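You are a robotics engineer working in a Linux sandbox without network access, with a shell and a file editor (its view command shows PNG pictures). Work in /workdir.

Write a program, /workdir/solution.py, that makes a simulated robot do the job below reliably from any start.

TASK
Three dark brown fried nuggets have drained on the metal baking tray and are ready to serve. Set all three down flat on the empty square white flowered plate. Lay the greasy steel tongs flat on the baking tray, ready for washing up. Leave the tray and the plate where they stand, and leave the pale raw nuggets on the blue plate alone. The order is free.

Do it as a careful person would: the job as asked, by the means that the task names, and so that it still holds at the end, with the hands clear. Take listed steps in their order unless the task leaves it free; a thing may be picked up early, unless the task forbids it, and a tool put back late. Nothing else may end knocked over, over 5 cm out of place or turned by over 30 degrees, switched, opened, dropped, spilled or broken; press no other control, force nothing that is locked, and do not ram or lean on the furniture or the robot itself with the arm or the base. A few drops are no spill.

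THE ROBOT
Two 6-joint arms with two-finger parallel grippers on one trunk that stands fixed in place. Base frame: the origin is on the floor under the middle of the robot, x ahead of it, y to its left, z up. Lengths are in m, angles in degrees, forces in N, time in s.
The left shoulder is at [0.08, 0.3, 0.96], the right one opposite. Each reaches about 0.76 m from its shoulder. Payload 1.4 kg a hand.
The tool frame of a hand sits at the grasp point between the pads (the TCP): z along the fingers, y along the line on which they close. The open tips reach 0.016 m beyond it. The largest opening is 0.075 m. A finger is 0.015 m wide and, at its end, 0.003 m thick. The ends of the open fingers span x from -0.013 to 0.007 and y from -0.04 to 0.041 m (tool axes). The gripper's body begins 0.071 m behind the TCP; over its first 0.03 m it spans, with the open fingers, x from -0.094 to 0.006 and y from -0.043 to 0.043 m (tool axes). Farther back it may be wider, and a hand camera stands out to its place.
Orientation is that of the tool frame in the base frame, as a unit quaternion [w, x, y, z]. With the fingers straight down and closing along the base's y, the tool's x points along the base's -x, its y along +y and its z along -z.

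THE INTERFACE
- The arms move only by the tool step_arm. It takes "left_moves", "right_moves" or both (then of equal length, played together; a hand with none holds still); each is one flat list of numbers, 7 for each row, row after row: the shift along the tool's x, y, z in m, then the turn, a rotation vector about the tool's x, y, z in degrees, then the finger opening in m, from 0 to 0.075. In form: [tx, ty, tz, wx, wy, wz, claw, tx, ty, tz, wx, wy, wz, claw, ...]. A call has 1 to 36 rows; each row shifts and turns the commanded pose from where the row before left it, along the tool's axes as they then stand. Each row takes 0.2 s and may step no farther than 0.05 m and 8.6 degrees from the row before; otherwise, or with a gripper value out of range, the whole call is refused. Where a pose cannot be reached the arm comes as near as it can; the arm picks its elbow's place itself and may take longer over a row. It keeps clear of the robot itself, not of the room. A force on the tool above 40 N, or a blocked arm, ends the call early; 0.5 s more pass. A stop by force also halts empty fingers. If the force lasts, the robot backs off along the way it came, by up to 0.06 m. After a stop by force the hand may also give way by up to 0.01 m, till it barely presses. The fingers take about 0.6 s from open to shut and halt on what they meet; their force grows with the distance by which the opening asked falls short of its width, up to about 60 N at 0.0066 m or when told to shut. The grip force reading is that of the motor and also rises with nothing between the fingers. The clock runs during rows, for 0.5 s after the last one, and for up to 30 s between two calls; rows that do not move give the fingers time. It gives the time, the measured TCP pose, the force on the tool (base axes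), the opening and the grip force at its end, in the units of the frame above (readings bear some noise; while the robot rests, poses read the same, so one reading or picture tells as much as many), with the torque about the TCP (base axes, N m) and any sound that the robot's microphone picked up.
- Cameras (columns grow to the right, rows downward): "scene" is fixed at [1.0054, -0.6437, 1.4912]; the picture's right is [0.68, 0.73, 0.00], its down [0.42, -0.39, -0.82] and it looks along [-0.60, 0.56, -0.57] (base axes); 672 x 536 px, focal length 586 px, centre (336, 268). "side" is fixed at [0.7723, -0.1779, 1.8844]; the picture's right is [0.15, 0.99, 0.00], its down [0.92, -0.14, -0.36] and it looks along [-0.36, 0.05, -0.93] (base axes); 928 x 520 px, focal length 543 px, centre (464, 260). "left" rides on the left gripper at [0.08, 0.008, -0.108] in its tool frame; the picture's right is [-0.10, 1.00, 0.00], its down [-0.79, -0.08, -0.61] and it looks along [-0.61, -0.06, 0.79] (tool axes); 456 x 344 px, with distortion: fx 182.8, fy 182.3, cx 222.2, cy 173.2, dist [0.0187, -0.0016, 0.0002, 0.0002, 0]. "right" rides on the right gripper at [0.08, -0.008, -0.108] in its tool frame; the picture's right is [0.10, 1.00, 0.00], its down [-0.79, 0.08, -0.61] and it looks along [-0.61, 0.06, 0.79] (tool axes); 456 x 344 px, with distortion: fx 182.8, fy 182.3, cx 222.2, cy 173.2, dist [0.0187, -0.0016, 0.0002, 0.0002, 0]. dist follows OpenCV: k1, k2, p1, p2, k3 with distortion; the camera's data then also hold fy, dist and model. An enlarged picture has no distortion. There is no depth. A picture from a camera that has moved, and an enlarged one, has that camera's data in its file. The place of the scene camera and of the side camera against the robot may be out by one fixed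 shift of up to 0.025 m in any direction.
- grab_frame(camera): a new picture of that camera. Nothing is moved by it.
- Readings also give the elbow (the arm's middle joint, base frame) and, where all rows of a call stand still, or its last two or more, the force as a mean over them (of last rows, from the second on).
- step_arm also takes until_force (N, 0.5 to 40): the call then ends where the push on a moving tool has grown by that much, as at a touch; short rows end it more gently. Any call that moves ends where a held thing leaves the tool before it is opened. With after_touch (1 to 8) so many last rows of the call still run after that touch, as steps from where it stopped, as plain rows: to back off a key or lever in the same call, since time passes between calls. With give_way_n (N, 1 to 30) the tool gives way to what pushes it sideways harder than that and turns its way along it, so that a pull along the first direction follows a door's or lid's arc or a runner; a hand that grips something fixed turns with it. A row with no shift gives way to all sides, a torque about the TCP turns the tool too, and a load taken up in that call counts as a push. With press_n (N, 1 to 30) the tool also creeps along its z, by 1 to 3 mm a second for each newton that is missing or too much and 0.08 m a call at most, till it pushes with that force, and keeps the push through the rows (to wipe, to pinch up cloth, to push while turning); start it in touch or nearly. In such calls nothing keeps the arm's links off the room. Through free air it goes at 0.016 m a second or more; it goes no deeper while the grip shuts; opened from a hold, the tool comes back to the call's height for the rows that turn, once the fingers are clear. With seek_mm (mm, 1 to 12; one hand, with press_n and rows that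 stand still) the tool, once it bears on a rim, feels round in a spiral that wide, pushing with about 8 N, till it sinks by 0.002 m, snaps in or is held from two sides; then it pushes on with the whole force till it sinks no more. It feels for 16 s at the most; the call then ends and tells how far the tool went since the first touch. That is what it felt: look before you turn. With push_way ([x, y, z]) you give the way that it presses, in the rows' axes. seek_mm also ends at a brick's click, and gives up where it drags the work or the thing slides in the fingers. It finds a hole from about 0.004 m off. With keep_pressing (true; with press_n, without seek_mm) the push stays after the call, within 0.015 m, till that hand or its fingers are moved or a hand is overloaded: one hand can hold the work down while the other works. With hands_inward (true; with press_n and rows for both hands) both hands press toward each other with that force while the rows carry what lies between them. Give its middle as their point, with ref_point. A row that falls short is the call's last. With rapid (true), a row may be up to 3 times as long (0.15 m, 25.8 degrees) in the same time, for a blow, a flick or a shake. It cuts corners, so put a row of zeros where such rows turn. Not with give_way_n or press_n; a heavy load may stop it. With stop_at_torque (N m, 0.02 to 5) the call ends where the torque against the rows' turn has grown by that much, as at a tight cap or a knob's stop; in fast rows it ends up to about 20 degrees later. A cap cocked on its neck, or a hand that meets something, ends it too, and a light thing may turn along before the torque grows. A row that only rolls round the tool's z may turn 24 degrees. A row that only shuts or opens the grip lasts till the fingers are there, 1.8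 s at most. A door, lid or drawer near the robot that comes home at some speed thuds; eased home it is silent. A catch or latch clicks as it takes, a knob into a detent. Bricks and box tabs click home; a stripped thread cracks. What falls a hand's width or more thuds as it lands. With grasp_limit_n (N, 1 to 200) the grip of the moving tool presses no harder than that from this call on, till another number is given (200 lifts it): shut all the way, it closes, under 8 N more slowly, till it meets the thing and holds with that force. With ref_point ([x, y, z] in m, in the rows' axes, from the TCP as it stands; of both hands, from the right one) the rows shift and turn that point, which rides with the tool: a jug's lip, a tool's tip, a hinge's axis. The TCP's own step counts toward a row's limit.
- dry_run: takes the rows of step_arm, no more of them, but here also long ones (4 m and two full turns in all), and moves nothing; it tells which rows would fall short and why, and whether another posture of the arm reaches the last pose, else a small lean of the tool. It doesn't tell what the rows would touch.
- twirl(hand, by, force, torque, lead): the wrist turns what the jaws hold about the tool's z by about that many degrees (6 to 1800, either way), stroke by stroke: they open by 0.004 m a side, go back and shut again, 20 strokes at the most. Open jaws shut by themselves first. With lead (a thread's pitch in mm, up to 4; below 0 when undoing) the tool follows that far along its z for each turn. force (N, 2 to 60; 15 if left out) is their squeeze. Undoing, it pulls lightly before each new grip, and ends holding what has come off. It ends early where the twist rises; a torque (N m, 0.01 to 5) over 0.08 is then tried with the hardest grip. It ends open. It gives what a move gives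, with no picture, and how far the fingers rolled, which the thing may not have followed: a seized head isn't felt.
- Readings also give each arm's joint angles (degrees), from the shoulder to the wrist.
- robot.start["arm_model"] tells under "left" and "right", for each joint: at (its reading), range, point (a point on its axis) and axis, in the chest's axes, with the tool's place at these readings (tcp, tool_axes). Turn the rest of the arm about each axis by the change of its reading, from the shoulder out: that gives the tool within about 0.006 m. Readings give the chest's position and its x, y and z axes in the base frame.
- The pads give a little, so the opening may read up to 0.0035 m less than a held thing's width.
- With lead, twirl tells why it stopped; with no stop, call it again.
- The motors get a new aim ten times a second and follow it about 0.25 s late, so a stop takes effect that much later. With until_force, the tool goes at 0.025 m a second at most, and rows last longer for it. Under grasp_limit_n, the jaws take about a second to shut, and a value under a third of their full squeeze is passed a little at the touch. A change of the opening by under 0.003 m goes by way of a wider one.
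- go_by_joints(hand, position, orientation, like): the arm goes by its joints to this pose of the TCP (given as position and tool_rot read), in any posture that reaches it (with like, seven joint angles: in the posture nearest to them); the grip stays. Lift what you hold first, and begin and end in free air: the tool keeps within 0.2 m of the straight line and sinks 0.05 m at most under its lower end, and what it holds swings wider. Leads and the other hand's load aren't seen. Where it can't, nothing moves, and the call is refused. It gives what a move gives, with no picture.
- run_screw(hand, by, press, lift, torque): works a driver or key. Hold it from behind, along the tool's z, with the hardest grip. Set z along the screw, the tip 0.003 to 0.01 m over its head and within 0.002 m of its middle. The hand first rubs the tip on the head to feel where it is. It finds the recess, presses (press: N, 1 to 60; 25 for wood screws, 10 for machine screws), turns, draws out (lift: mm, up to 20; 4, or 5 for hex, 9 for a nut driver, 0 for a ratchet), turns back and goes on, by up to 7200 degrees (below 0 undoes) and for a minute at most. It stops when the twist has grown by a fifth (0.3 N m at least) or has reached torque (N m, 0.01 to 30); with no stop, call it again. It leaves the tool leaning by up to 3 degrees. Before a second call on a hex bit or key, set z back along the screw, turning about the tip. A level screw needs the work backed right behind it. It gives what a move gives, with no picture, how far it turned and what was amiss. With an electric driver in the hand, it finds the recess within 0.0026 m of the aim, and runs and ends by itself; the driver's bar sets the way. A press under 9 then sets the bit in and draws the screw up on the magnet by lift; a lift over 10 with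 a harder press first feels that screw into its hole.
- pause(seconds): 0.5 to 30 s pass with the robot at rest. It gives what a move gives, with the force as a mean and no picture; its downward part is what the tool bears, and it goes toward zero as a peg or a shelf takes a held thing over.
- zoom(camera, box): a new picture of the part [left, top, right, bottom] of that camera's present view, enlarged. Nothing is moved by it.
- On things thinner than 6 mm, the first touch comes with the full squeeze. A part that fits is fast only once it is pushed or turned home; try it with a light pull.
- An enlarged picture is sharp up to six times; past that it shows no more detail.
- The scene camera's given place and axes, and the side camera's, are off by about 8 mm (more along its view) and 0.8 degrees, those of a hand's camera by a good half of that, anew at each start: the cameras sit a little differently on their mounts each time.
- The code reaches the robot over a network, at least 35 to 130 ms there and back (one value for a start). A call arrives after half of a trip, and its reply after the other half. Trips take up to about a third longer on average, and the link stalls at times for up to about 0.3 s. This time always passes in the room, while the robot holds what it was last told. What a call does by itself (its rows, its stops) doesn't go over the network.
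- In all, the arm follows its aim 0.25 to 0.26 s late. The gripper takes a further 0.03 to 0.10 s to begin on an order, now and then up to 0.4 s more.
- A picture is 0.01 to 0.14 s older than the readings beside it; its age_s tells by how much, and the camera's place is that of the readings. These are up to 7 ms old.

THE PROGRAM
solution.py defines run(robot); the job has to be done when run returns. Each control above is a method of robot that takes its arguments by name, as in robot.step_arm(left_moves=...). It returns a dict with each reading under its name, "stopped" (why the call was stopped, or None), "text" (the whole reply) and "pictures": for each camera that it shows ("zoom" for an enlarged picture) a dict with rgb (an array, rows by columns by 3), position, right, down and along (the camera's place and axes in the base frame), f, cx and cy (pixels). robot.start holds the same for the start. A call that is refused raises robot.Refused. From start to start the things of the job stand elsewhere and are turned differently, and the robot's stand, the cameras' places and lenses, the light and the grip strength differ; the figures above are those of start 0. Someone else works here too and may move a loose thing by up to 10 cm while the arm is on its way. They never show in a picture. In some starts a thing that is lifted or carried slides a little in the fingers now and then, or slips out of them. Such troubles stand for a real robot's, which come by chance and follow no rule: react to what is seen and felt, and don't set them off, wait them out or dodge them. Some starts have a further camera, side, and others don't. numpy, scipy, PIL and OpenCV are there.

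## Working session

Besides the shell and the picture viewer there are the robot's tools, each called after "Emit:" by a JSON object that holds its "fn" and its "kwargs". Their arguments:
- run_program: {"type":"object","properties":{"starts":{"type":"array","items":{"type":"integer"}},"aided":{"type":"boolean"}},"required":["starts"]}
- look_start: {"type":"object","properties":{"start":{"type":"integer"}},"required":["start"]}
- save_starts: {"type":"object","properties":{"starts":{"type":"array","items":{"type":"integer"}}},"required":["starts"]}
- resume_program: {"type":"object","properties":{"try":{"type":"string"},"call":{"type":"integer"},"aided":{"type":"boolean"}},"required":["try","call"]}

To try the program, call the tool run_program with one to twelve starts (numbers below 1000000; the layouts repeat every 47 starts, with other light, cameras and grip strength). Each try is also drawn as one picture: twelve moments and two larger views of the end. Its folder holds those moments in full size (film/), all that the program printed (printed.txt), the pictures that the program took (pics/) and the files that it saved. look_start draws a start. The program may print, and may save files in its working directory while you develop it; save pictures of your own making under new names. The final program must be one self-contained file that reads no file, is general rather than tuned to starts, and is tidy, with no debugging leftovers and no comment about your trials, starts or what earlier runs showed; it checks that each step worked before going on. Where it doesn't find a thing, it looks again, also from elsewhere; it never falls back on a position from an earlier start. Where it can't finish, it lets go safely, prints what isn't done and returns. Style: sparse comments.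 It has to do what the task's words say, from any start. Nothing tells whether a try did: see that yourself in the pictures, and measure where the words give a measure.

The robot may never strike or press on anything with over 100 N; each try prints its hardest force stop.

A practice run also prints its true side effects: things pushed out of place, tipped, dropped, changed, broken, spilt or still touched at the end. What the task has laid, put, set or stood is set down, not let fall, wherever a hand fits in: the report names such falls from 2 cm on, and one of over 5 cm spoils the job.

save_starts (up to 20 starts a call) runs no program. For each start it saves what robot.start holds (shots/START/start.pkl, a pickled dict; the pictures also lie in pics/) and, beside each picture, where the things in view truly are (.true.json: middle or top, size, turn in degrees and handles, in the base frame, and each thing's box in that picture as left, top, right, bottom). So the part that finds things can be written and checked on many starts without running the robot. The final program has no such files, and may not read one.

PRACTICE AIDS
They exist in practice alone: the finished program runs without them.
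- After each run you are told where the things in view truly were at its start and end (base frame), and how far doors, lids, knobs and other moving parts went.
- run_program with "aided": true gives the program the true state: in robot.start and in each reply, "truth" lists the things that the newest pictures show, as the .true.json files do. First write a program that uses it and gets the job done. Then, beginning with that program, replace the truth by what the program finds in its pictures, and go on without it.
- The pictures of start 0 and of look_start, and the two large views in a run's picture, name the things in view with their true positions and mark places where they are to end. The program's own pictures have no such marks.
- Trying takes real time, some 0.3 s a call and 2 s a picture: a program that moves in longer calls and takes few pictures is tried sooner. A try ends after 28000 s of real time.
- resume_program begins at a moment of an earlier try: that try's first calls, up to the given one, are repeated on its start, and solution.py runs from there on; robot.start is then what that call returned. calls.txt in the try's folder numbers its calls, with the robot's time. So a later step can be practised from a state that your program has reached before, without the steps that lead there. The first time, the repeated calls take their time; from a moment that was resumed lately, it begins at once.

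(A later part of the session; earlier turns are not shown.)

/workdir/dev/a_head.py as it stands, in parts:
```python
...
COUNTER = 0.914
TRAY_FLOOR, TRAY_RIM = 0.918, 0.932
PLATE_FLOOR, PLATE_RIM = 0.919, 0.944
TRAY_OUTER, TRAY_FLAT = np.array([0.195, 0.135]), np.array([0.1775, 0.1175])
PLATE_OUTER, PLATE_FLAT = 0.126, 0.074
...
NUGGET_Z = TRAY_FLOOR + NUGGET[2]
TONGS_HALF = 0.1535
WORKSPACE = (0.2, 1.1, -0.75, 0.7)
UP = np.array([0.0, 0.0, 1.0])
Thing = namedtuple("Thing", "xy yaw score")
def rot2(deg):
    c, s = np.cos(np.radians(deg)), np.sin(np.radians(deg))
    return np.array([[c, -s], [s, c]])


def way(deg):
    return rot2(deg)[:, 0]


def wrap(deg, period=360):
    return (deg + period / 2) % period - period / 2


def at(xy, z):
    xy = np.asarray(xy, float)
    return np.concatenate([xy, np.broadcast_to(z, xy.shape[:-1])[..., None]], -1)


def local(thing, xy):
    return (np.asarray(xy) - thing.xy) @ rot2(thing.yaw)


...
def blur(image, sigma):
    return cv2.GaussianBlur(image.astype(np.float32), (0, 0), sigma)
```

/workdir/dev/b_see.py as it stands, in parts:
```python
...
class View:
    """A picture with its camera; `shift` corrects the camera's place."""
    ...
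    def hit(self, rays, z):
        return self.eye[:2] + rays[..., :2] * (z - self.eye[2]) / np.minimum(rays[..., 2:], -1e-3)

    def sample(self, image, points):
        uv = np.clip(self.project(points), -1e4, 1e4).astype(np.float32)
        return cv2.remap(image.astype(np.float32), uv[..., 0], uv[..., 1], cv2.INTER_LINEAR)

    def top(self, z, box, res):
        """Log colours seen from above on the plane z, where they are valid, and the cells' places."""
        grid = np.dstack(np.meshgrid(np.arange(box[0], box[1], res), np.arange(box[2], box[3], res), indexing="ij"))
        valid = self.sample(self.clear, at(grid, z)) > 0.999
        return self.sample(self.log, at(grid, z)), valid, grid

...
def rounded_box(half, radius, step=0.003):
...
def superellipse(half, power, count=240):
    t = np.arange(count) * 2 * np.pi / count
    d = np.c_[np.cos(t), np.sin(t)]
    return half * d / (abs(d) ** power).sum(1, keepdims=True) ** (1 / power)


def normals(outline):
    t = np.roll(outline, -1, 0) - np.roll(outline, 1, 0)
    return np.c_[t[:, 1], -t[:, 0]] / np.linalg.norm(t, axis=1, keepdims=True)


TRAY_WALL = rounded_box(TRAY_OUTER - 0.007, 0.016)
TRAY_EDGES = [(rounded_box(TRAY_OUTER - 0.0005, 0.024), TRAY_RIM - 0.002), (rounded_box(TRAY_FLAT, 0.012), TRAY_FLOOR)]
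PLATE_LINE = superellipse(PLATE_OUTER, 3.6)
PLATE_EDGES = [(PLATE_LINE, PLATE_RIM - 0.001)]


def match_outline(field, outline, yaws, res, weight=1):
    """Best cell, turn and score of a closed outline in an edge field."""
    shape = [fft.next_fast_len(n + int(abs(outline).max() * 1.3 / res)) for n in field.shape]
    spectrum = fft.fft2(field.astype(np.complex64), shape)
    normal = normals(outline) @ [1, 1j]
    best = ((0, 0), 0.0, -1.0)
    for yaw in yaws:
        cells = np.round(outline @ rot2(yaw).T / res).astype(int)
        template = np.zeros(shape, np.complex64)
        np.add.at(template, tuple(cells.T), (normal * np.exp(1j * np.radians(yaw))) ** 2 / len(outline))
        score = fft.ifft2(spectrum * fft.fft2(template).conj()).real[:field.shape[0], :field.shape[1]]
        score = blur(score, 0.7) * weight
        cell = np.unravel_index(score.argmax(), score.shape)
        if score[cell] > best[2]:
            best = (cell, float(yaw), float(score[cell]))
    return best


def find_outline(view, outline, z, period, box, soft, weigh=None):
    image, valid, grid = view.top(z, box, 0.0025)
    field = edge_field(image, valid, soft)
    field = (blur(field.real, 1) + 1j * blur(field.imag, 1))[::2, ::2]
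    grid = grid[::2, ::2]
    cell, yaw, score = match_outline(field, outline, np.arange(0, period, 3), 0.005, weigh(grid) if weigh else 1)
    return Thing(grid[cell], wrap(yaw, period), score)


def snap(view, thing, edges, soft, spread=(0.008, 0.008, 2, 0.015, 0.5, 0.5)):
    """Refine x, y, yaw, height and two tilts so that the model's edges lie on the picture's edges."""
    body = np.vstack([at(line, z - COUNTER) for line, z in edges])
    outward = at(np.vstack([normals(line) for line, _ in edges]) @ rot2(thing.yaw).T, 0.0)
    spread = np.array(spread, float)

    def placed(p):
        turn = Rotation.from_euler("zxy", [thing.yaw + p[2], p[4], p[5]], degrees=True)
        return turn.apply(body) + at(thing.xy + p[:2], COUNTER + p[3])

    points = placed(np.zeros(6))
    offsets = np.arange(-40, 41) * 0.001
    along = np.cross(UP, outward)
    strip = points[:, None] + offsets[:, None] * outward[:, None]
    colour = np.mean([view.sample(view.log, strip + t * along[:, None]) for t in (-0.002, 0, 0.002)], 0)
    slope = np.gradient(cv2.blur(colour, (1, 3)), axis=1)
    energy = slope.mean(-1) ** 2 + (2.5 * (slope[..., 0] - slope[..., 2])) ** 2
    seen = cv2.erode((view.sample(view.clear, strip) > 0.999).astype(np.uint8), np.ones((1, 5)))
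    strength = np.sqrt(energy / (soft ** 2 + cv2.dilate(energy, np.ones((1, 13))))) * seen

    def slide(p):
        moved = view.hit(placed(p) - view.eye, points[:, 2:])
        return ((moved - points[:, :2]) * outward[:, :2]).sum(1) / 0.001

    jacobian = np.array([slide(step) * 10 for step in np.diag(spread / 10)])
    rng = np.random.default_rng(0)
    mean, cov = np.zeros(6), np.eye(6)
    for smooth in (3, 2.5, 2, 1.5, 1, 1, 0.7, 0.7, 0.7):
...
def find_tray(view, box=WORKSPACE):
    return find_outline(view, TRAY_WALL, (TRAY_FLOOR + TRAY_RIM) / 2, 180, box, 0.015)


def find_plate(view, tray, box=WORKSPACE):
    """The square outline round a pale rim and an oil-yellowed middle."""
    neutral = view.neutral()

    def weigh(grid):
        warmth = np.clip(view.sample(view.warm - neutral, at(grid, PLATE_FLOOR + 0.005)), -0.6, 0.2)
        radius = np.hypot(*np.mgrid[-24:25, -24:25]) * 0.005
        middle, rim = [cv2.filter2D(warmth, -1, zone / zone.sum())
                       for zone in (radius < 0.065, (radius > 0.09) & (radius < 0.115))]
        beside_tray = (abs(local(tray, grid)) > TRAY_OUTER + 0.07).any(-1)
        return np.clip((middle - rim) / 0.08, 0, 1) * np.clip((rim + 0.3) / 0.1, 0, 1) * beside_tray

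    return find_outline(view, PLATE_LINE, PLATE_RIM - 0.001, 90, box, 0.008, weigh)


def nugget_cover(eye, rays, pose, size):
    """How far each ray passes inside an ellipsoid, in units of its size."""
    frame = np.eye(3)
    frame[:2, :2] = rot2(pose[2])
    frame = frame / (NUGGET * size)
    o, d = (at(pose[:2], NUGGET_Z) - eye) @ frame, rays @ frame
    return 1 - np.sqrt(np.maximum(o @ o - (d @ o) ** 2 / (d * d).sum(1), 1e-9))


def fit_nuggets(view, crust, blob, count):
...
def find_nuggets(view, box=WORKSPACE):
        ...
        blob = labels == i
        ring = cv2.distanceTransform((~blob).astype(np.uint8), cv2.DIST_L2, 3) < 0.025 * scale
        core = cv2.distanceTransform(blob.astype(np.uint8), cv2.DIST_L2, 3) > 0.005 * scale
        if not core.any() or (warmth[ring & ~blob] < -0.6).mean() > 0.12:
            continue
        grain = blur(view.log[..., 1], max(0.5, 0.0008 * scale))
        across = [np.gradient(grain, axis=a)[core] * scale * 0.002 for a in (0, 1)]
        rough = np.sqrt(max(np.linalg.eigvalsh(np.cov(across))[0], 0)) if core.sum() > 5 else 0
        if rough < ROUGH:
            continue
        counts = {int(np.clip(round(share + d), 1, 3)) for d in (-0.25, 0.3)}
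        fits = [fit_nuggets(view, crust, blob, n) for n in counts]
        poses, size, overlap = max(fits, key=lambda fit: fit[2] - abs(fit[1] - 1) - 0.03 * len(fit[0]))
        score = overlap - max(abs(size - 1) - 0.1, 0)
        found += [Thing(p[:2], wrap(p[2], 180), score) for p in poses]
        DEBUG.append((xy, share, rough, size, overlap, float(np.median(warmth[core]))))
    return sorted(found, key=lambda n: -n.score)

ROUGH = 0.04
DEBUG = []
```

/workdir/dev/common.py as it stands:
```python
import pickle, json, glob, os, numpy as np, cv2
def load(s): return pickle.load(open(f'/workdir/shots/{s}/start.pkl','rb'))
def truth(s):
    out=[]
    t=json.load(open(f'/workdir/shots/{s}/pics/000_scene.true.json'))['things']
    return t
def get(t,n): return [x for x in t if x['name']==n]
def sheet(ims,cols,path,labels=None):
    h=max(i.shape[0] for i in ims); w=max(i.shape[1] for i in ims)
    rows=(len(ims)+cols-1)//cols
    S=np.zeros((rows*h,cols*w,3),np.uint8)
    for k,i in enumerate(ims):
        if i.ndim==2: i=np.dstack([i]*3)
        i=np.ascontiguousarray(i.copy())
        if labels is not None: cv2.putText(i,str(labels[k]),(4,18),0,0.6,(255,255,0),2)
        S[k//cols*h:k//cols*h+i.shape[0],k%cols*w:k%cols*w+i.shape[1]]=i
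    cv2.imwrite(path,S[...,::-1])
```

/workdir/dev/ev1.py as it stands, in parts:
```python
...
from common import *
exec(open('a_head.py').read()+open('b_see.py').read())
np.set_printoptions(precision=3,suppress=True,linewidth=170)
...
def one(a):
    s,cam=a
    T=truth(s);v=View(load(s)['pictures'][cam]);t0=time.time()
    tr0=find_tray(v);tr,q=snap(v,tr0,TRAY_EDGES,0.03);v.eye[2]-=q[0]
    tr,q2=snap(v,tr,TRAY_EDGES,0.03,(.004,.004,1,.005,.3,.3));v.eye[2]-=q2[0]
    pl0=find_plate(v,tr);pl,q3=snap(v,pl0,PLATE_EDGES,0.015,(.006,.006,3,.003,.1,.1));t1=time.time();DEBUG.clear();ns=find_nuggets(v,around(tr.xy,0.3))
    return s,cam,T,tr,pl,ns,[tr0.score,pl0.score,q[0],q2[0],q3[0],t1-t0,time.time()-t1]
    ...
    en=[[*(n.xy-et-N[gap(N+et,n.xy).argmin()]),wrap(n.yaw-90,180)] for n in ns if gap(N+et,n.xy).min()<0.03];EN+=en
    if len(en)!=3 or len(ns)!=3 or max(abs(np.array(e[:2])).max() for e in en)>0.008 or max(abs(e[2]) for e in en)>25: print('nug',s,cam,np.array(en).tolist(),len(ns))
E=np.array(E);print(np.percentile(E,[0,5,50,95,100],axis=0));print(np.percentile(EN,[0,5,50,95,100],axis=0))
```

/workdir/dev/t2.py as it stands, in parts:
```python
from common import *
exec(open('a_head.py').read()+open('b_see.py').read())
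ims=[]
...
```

View /workdir/view/a.png

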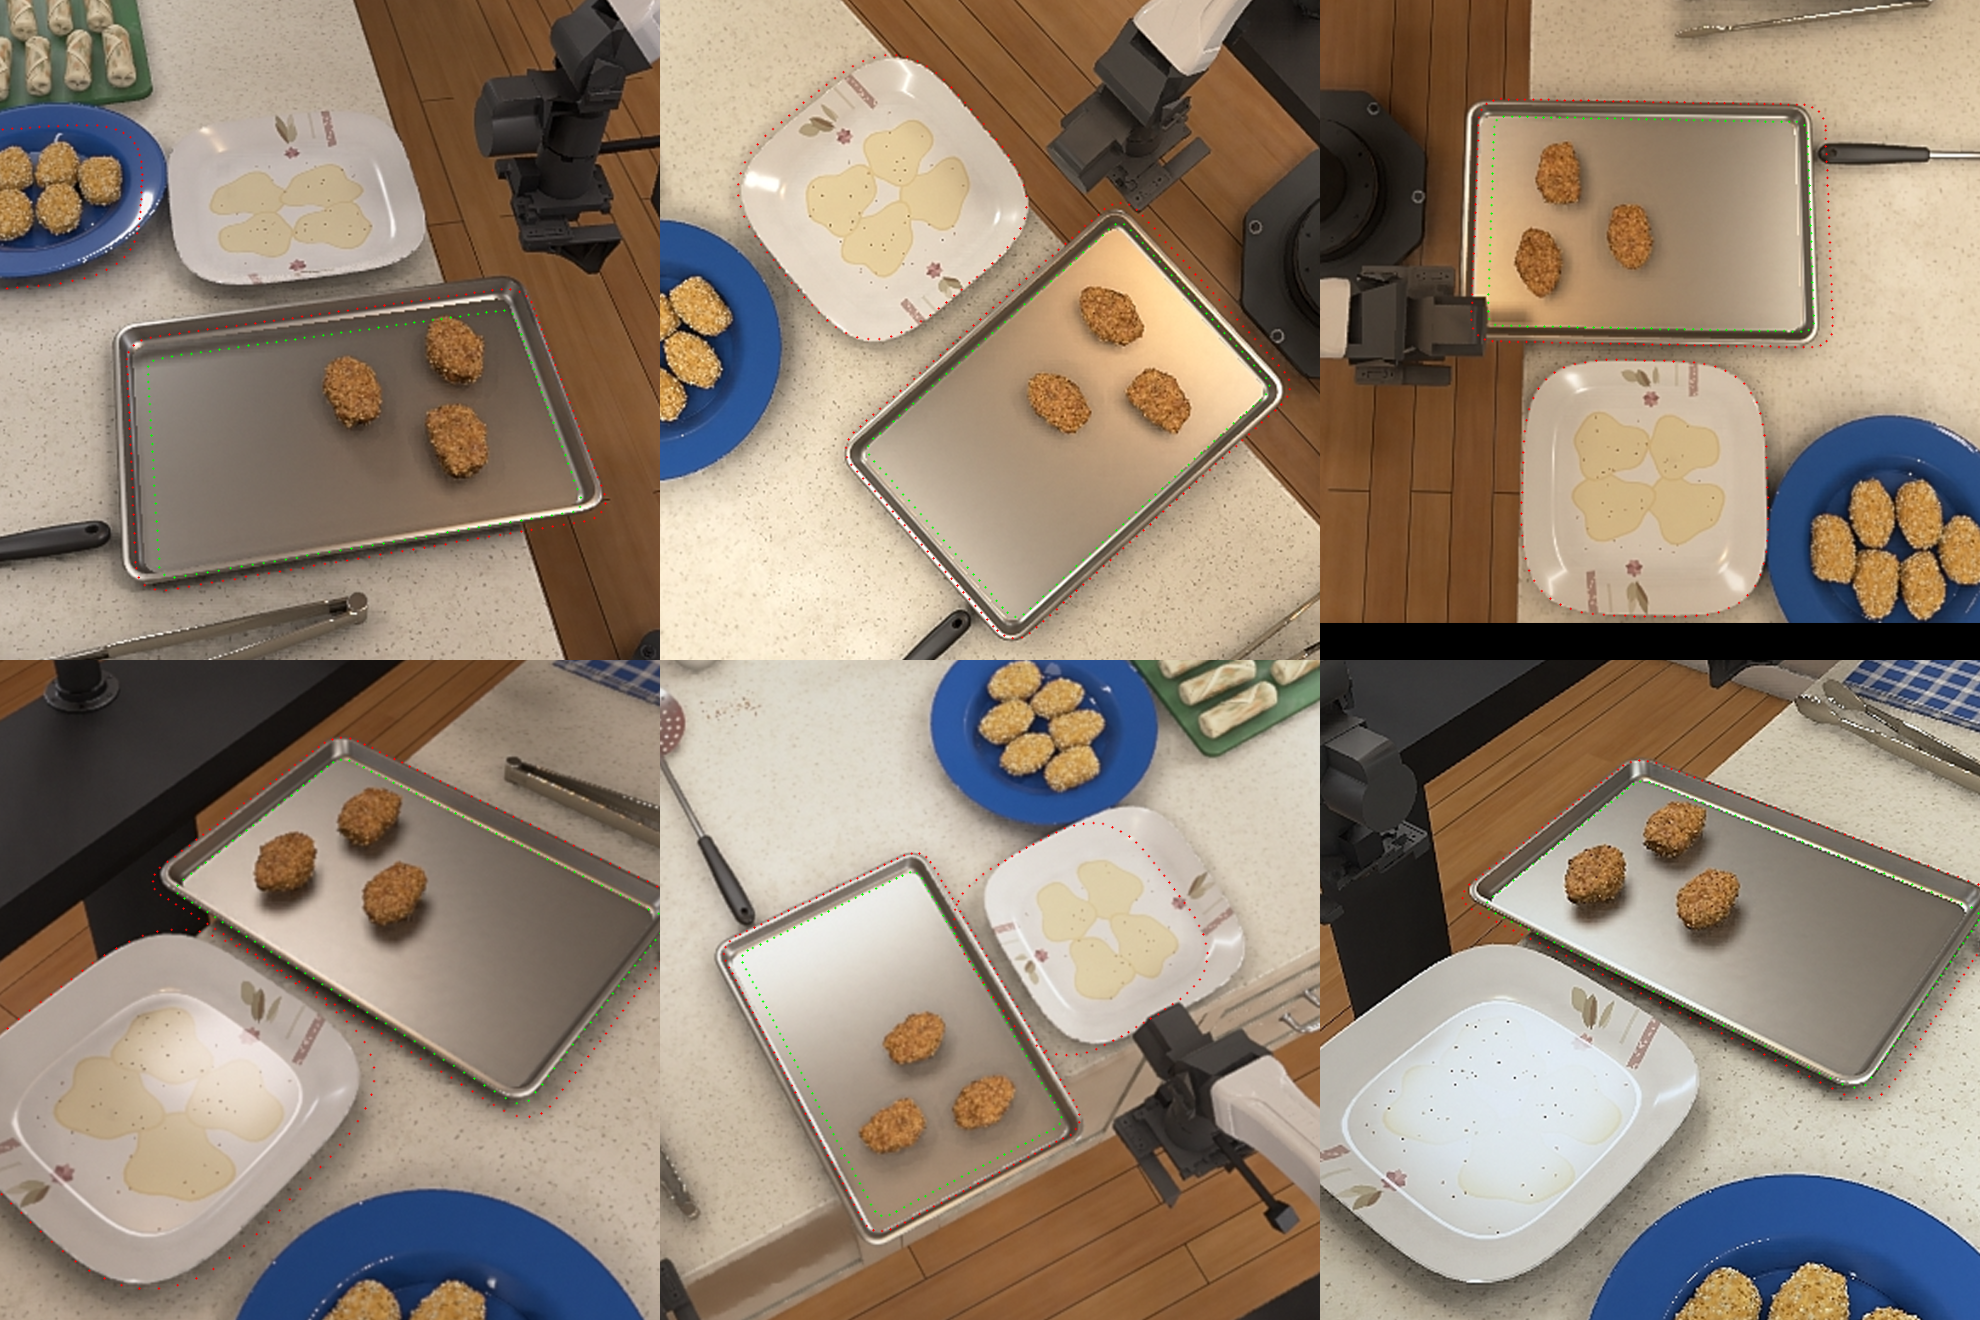

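```bash
cd /workdir/dev; python3 - <<'EOF'
s=open('b_see.py').read()
a=s.index('TRAY_WALL =');b=s.index('def match_outline')
s=s[:a]+'''TRAY_WALL = rounded_box(TRAY_OUTER - 0.007, 0.016)
PLATE_LINE = superellipse(PLATE_OUTER, 3.6)


def tray_edges(view, tray):
    """Outer rim and border of the visible floor, each with the side on which it is quiet."""
    crease = at(rounded_box(TRAY_FLAT + 0.0025, 0.012), TRAY_FLOOR)
    outward = normals(crease[:, :2])
    steep = ((local(tray, view.eye[:2]) - crease[:, :2]) * outward).sum(1) / (view.eye[2] - TRAY_FLOOR)
    crease[steep > 0.7] += at(outward * 0.009, 0.013)[steep > 0.7]
    rim = rounded_box(TRAY_OUTER - 0.0005, 0.024)
    return [(at(rim, TRAY_RIM - 0.002), normals(rim), 1), (crease, outward, -1)]


def plate_edges():
    return [(at(PLATE_LINE, PLATE_RIM - 0.001), normals(PLATE_LINE), -1)]


'''+s[b:]
s=s.replace('''    body = np.vstack([at(line, z - COUNTER) for line, z in edges])
    outward = at(np.vstack([normals(line) for line, _ in edges]) @ rot2(thing.yaw).T, 0.0)
''','''    body = np.vstack([line for line, _, _ in edges]) - COUNTER * UP
    outward = at(np.vstack([normal * quiet for _, normal, quiet in edges]) @ rot2(thing.yaw).T, 0.0)
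''')
s=s.replace('''for t in (-0.002, 0, 0.002)], 0)
    slope = np.gradient(cv2.blur(colour, (1, 3)), axis=1)''','''for t in (-0.001, 0, 0.001)], 0)
    slope = np.gradient(cv2.blur(colour, (1, 7)), axis=1)''')
s=s.replace('''    strength = np.sqrt(energy / (soft ** 2 + cv2.dilate(energy, np.ones((1, 13))))) * seen
''','''    edge = (energy / (soft ** 2 + energy)).astype(np.float32)
    kernel = np.r_[np.zeros(10), 0.3, 0.4, 0.3, 0, np.full(9, -1 / 9)].astype(np.float32)
    strength = cv2.filter2D(edge, -1, kernel[None], borderType=cv2.BORDER_REPLICATE) * seen
''')
s=s.replace("cv2.erode((view.sample(view.clear, strip) > 0.999).astype(np.uint8), np.ones((1, 5)))","cv2.erode((view.sample(view.clear, strip) > 0.999).astype(np.uint8), np.ones((7, 9)))")
a=s.index('def find_plate');b=s.index('def nugget_cover')
s=s[:a]+'''def find_plate(view, tray, box=WORKSPACE):
    """The square outline round a white rim and an oil-yellowed middle."""
    neutral, bright = view.neutral(), np.percentile(view.log[..., 1], 80)

    def weigh(grid):
        points = at(grid, PLATE_FLOOR + 0.01)
        warmth = view.sample(view.warm - neutral, points)
        white = (warmth > -0.4) & (warmth < 0.1) & (view.sample(view.log[..., 1], points) > bright - 0.6)
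        seen = view.sample(view.clear, points)
        radius = np.hypot(*np.mgrid[-24:25, -24:25]) * 0.005

        def mean(image, zone):
            return cv2.filter2D(image * seen, -1, zone / zone.sum()) / (cv2.filter2D(seen, -1, zone / zone.sum()) + 0.02)

        middle, rim = radius < 0.065, (radius > 0.09) & (radius < 0.115)
        warmth = np.clip(warmth, -0.3, 0.2)
        stained = np.clip((mean(warmth, middle) - mean(warmth, rim)) / 0.1, 0, 1)
        beside_tray = (abs(local(tray, grid)) > TRAY_OUTER + 0.1).any(-1)
        return np.clip(mean(white, rim) / 0.4 - 1, 0, 1) * (0.75 + 0.25 * stained) * beside_tray

    return find_outline(view, PLATE_LINE, PLATE_RIM - 0.001, 90, box, 0.008, weigh, tray)


'''+s[b:]
s=s.replace('''def find_outline(view, outline, z, period, box, soft, weigh=None):
    image, valid, grid = view.top(z, box, 0.0025)
''','''def find_outline(view, outline, z, period, box, soft, weigh=None, tray=None):
    image, valid, grid = view.top(z, box, 0.0025)
    if tray:
        valid &= (abs(local(tray, grid)) > TRAY_OUTER).any(-1)
''')
open('b_see.py','w').write(s)
s=open('ev1.py').read()
s=s.replace("snap(v,tr0,TRAY_EDGES,0.03)","snap(v,tr0,tray_edges(v,tr0),0.02)").replace("snap(v,tr,TRAY_EDGES,0.03,","snap(v,tr,tray_edges(v,tr),0.02,").replace("PLATE_EDGES,0.015","plate_edges(),0.01").replace("np.array(en).tolist()","np.array(en).round(3).tolist()")
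open('ev1.py','w').write(s)
EOF
time python3 ev1.py | cut -c1-200
```

```text
nug 0 scene [[0.006, -0.002, 11.72], [0.01, -0.003, 23.675], [0.008, -0.006, 12.429]] 3
nug 6 scene [[0.005, 0.006, 0.309], [0.01, 0.004, 0.838], [0.009, 0.009, 2.446]] 3
nug 9 side [[0.0, 0.0, 7.784], [-0.001, 0.001, 6.781], [0.0, -0.002, 1.989]] 6
nug 29 side [[0.001, 0.001, 7.671], [-0.001, 0.001, 5.914], [0.001, -0.001, 2.377]] 4
nug 36 scene [[0.004, 0.008, 1.527], [0.002, 0.006, 4.611], [0.005, 0.003, 1.633]] 3
nug 40 scene [[0.002, -0.002, 9.168], [0.002, -0.001, 18.05], [0.002, 0.0, 9.27]] 4
nug 48 side [[-0.0, 0.001, 4.754], [0.0, 0.001, 6.841], [0.002, -0.0, 1.866]] 4
[[-0.041 -0.025 -1.556 -0.006 -0.006 -2.143  0.356  0.375  0.605  0.385 -0.019 -0.003 -0.01   1.008  0.142]
 [-0.019 -0.017 -0.646 -0.003 -0.003 -1.015  0.388  0.522  0.746  0.573 -0.009 -0.002 -0.007  1.044  0.164]
 [-0.002 -0.001  0.029  0.     0.     0.072  0.56   0.682  0.861  0.717  0.005  0.001 -0.001  1.786  0.261]
 [ 0.019  0.017  0.753  0.004  0.002  0.826  0.641  0.748  0.915  0.787  0.019  0.003  0.002  2.052  0.358]
 [ 0.029  0.031  1.073  0.007  0.006  1.473  0.672  0.787  0.926  0.809  0.029  0.004  0.005  2.322  1.296]]
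[[-0.002 -0.006 -4.083]
 [-0.001 -0.003 -0.013]
 [ 0.001  0.     5.835]
 [ 0.004  0.005 13.183]
 [ 0.01   0.009 23.675]]
real	1m56.850s
user	3m29.331s
sys	0m15.251s
```

```bash
cd /workdir/dev; python3 - <<'EOF'
s=open('b_see.py').read()
s=s[:s.index('ROUGH = 0.04')]
s=s.replace("if rough < ROUGH:\n            continue","if rough < 0.04 or not 0.62 < np.median(warmth[core]) < 1.2:\n            continue")
s=s.replace("        DEBUG.append((xy, share, rough, size, overlap, float(np.median(warmth[core]))))\n","")
s+='''
def tongs_half_width(x):
    """Half the open V's width at x; x runs from the middle toward the paddles."""
    return 0.0075 + np.maximum(x + 0.13, 0) * 0.062


def tongs_boxes(shut=False):
    """The tongs as a chain of convex pieces, eight corners each."""
    stations = [(-0.14, 0.011), (-0.05, 0.011), (0.04, 0.011), (0.09, 0.006), (0.108, 0.014), (0.128, 0.016),
                (0.146, 0.012), (TONGS_HALF, 0.004)]
    pieces = [[(x, y, z) for x in (-TONGS_HALF, -0.139) for y in (-0.007, 0.007) for z in (COUNTER + 0.001, 0.94)]]
    for side in (-1, 1):
        rings = [[(x, side * (0.005 if shut else tongs_half_width(x)) + t, TONGS_Z + 0.01 * x + h * v)
                  for t in (-0.0025, 0.0025) for v in (-1, 1)] for x, h in stations]
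        pieces += [a + b for a, b in zip(rings, rings[1:])]
    return np.array(pieces)


def fill_pieces(shape, pieces):
    canvas = np.zeros(shape, np.uint8)
    for piece in np.clip(pieces * 16, -3e5, 3e5).astype(np.int32):
        cv2.fillConvexPoly(canvas, cv2.convexHull(piece), 1, shift=4)
    return canvas


def steel(colour, ground):
    """Evidence from 0 to 1 of bare steel: it differs from its ground in brightness but hardly in hue."""
    light = colour[..., 1] - ground[..., 1]
    hue = colour[..., 0] - colour[..., 2] - ground[..., 0] + ground[..., 2]
    return np.clip((abs(light) - 0.06) / 0.25, 0, 1) * (abs(hue) < 0.4)


def median_ground(colour, size):
    return cv2.medianBlur(np.clip(colour * 45, 0, 255).astype(np.uint8), size | 1) / 45


def find_tongs(view, tray, box=WORKSPACE):
    """The V of two steel strips, by correlation in a view from above."""
    res = 0.0025
    colour, valid, grid = view.top(TONGS_Z, box, res)
    ground = median_ground(colour, 27)
    on_rim = abs((abs(local(tray, grid)) - TRAY_OUTER).max(-1) + 0.008) < 0.019
    warmth = ground[..., 0] - ground[..., 2] - view.neutral()
    plain = (warmth > -0.4) & (warmth < 0.5) & (ground[..., 1] > np.percentile(view.log[..., 1], 80) - 1.1)
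    valid &= ~on_rim & plain
    evidence = ((steel(colour, ground) - 0.3) * valid).astype(np.float32)
    shape = [fft.next_fast_len(n + 80) for n in evidence.shape]
    spectrum = fft.rfft2(evidence, shape)
    spot, best = tray.xy, None
    for yaws in (np.arange(0, 360, 2.0), None):
        if yaws is None:
            spot, yaws = best.xy, np.r_[-6:6.1:1, 174:186.1:1] + best.yaw
        best = Thing(spot, 0.0, -1.0)
        for yaw in yaws:
            corners = tongs_boxes()
            corners[..., :2] = corners[..., :2] @ rot2(yaw).T + spot
            flat = (view.hit(corners - view.eye, TONGS_Z) - spot) / res + 80
            body = fill_pieces((161, 161), flat[..., ::-1]).astype(np.float32)
            ring = cv2.dilate(body, np.ones((11, 11))) - cv2.dilate(body, np.ones((3, 3)))
            template = np.zeros(shape, np.float32)
            template[:161, :161] = body / body.sum() - ring / ring.sum()
            score = fft.irfft2(spectrum * fft.rfft2(np.roll(template, (-80, -80), (0, 1))).conj(), shape)
            score = score[:grid.shape[0], :grid.shape[1]]
            cell = np.unravel_index(score.argmax(), score.shape)
            if score[cell] > best.score:
                best = Thing(grid[cell], wrap(yaw), float(score[cell]))
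    return best
'''
open('b_see.py','w').write(s)
h=open('a_head.py').read().replace("TONGS_HALF = 0.1535","TONGS_HALF, TONGS_Z = 0.1535, 0.928")
open('a_head.py','w').write(h)
EOF
cat > ev2.py <<'EOF'
import sys,time,os
os.environ['OMP_NUM_THREADS']=os.environ['OPENBLAS_NUM_THREADS']='1'
from common import *
exec(open('a_head.py').read()+open('b_see.py').read())
np.set_printoptions(precision=3,suppress=True,linewidth=170)
from multiprocessing import Pool
cv2.setNumThreads(1)
def one(a):
    s,cam=a
    T=truth(s);v=View(load(s)['pictures'][cam]);t0=time.time()
    tr0=find_tray(v);tr,q=snap(v,tr0,tray_edges(v,tr0),0.02);v.eye[2]-=q[0];t1=time.time()
    tg=find_tongs(v,tr,(tr.xy[0]-0.3,tr.xy[0]+0.45,tr.xy[1]-0.3,tr.xy[1]+0.6))
    t=get(T,'tongs')[0];P=at(np.array(t['centre'][:2])+np.outer(np.linspace(-.15,.15,20),way(t['yaw'])),.928)
    return s,cam,T,tr,tg,[v.sample(v.clear,P[None]).mean(),time.time()-t1]
with Pool(2) as P: R=P.map(one,[(s,c) for s in range(60) for c in('scene','side')])
E=[];EN=[]
for s,cam,T,tr,tg,x in R:
    t=get(T,'baking tray')[0];p=get(T,'tongs')[0]
    et=tr.xy-t['centre'][:2];ep=(tg.xy-p['centre'][:2]-et)@rot2(p['yaw'])
    e=[*ep,wrap(tg.yaw-p['yaw']),tg.score,*x]
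    if abs(ep).max()>0.012 or abs(e[2])>3 or tg.score<0.45: print(s,cam,np.array(e))
    else: E.append(e)
E=np.array(E);print(np.percentile(E,[0,5,50,95,100],axis=0))
EOF
time python3 ev2.py | cut -c1-200
```

```text
0 scene [ 0.038 -0.013 -7.     0.33   1.     1.597]
0 side [ 0.005 -0.013 -1.     0.474  1.     1.469]
1 scene [ 0.002 -0.015  1.     0.706  1.     1.421]
2 scene [-0.128  0.266 -8.     0.297  0.85   1.343]
2 side [-0.021 -0.007  0.     0.58   1.     1.141]
3 scene [-0.003 -0.01  -3.     0.425  1.     1.459]
3 side [-0.008 -0.011 -1.     0.446  1.     1.308]
5 scene [ 0.004 -0.01  -2.     0.397  1.     1.53 ]
5 side [-0.009 -0.01  -2.     0.402  1.     1.525]
6 scene [-0.009 -0.014  0.     0.584  1.     1.773]
7 scene [ 0.006 -0.016  0.     0.393  1.     1.253]
10 scene [ 0.    -0.01  -2.     0.375  1.     1.134]
11 scene [ 0.    -0.014  1.     0.492  1.     1.25 ]
12 scene [-0.002 -0.018  2.     0.517  1.     1.531]
13 scene [-0.008 -0.01  -2.     0.384  1.     1.192]
15 side [-0.007 -0.007 -1.     0.447  1.     1.36 ]
16 scene [-0.    -0.013 -1.     0.459  1.     1.393]
17 scene [-0.001 -0.012 -2.     0.436  1.     1.681]
17 side [ 0.007 -0.01   0.     0.438  1.     1.695]
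18 scene [-0.009 -0.014 -1.     0.647  1.     1.532]
19 scene [-0.002 -0.012  3.     0.462  1.     1.754]
20 scene [ 0.005 -0.01   0.     0.374  1.     1.692]
22 scene [ 0.001 -0.017 -1.     0.468  1.     1.498]
23 scene [ -0.166   0.333 -87.      0.319   1.      1.067]
23 side [ 0.    -0.013  0.     0.462  1.     1.156]
24 scene [  0.056  -0.201 166.      0.303   0.723   1.679]
24 side [ 0.01  -0.009  1.     0.381  0.95   1.357]
26 side [ 0.    -0.012 -1.     0.403  0.923  1.719]
27 scene [ 0.102 -0.225 -8.     0.352  0.85   1.769]
28 scene [  -0.344    0.176 -179.       0.289    1.       1.626]
28 side [-0.001 -0.012 -2.     0.35   1.     1.65 ]
29 scene [-0.056 -0.008  0.     0.309  1.     2.103]
30 side [ 0.007 -0.01  -1.     0.41   1.     1.817]
31 scene [-0.001 -0.012 -1.     0.408  1.     1.827]
31 side [-0.008 -0.012  1.     0.461  1.     1.842]
32 scene [  0.158  -0.101 -81.      0.335   1.      1.816]
34 scene [ 0.013 -0.011  0.     0.366  1.     1.827]
34 side [ 0.015 -0.011  0.     0.488  1.     1.937]
35 side [-0.002 -0.012  0.     0.544  1.     1.769]
37 side [-0.004 -0.013  1.     0.514  1.     1.894]
38 scene [  0.114  -0.239 -13.      0.308   0.7     1.598]
40 scene [ 0.002 -0.012  0.     0.513  1.     2.009]
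41 side [ 0.    -0.013  0.     0.361  0.8    1.617]
42 scene [ 0.003 -0.014  0.     0.555  1.     1.832]
43 scene [-0.026 -0.006  0.     0.363  1.     1.911]
43 side [-0.016 -0.014  2.     0.315  1.     1.867]
44 scene [-0.002 -0.013  2.     0.539  1.     1.867]
45 scene [-0.037 -0.007 -5.     0.405  1.     2.218]
45 side [-0.004 -0.007 -1.     0.434  1.     2.173]
46 scene [  0.251  -0.249 -20.      0.359   1.      2.413]
46 side [ 0.003 -0.012  0.     0.459  1.     2.354]
47 scene [-0.001 -0.016  0.     0.458  1.     2.017]
48 scene [ 0.001 -0.011 -1.     0.421  1.     2.142]
49 scene [-0.011 -0.018  0.     0.363  1.     1.83 ]
50 scene [-0.228  0.197 19.     0.308  1.     1.362]
50 side [ 0.002 -0.009  0.     0.419  1.     1.615]
51 scene [-0.003 -0.013  2.     0.497  1.     1.581]
52 scene [-0.084 -0.017  2.     0.345  1.     1.665]
52 side [ 0.004 -0.012  0.     0.507  1.     2.297]
53 scene [ 0.003 -0.012 -4.     0.378  1.     2.468]
55 scene [ 0.009 -0.014 -2.     0.452  1.     2.243]
55 side [ 0.012 -0.012  0.     0.477  1.     2.03 ]
56 scene [ 0.004 -0.015 -1.     0.498  1.     1.966]
58 scene [ 0.    -0.014 -1.     0.486  1.     1.746]
[[-0.01  -0.012 -2.     0.454  1.     1.082]
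 [-0.005 -0.011 -1.25   0.461  1.     1.162]
 [ 0.001 -0.01   0.     0.518  1.     1.667]
 [ 0.007 -0.005  1.     0.62   1.     2.03 ]
 [ 0.008 -0.003  2.     0.74   1.     2.433]]
real	2m39.972s
user	4m58.148s
sys	0m7.339s
```

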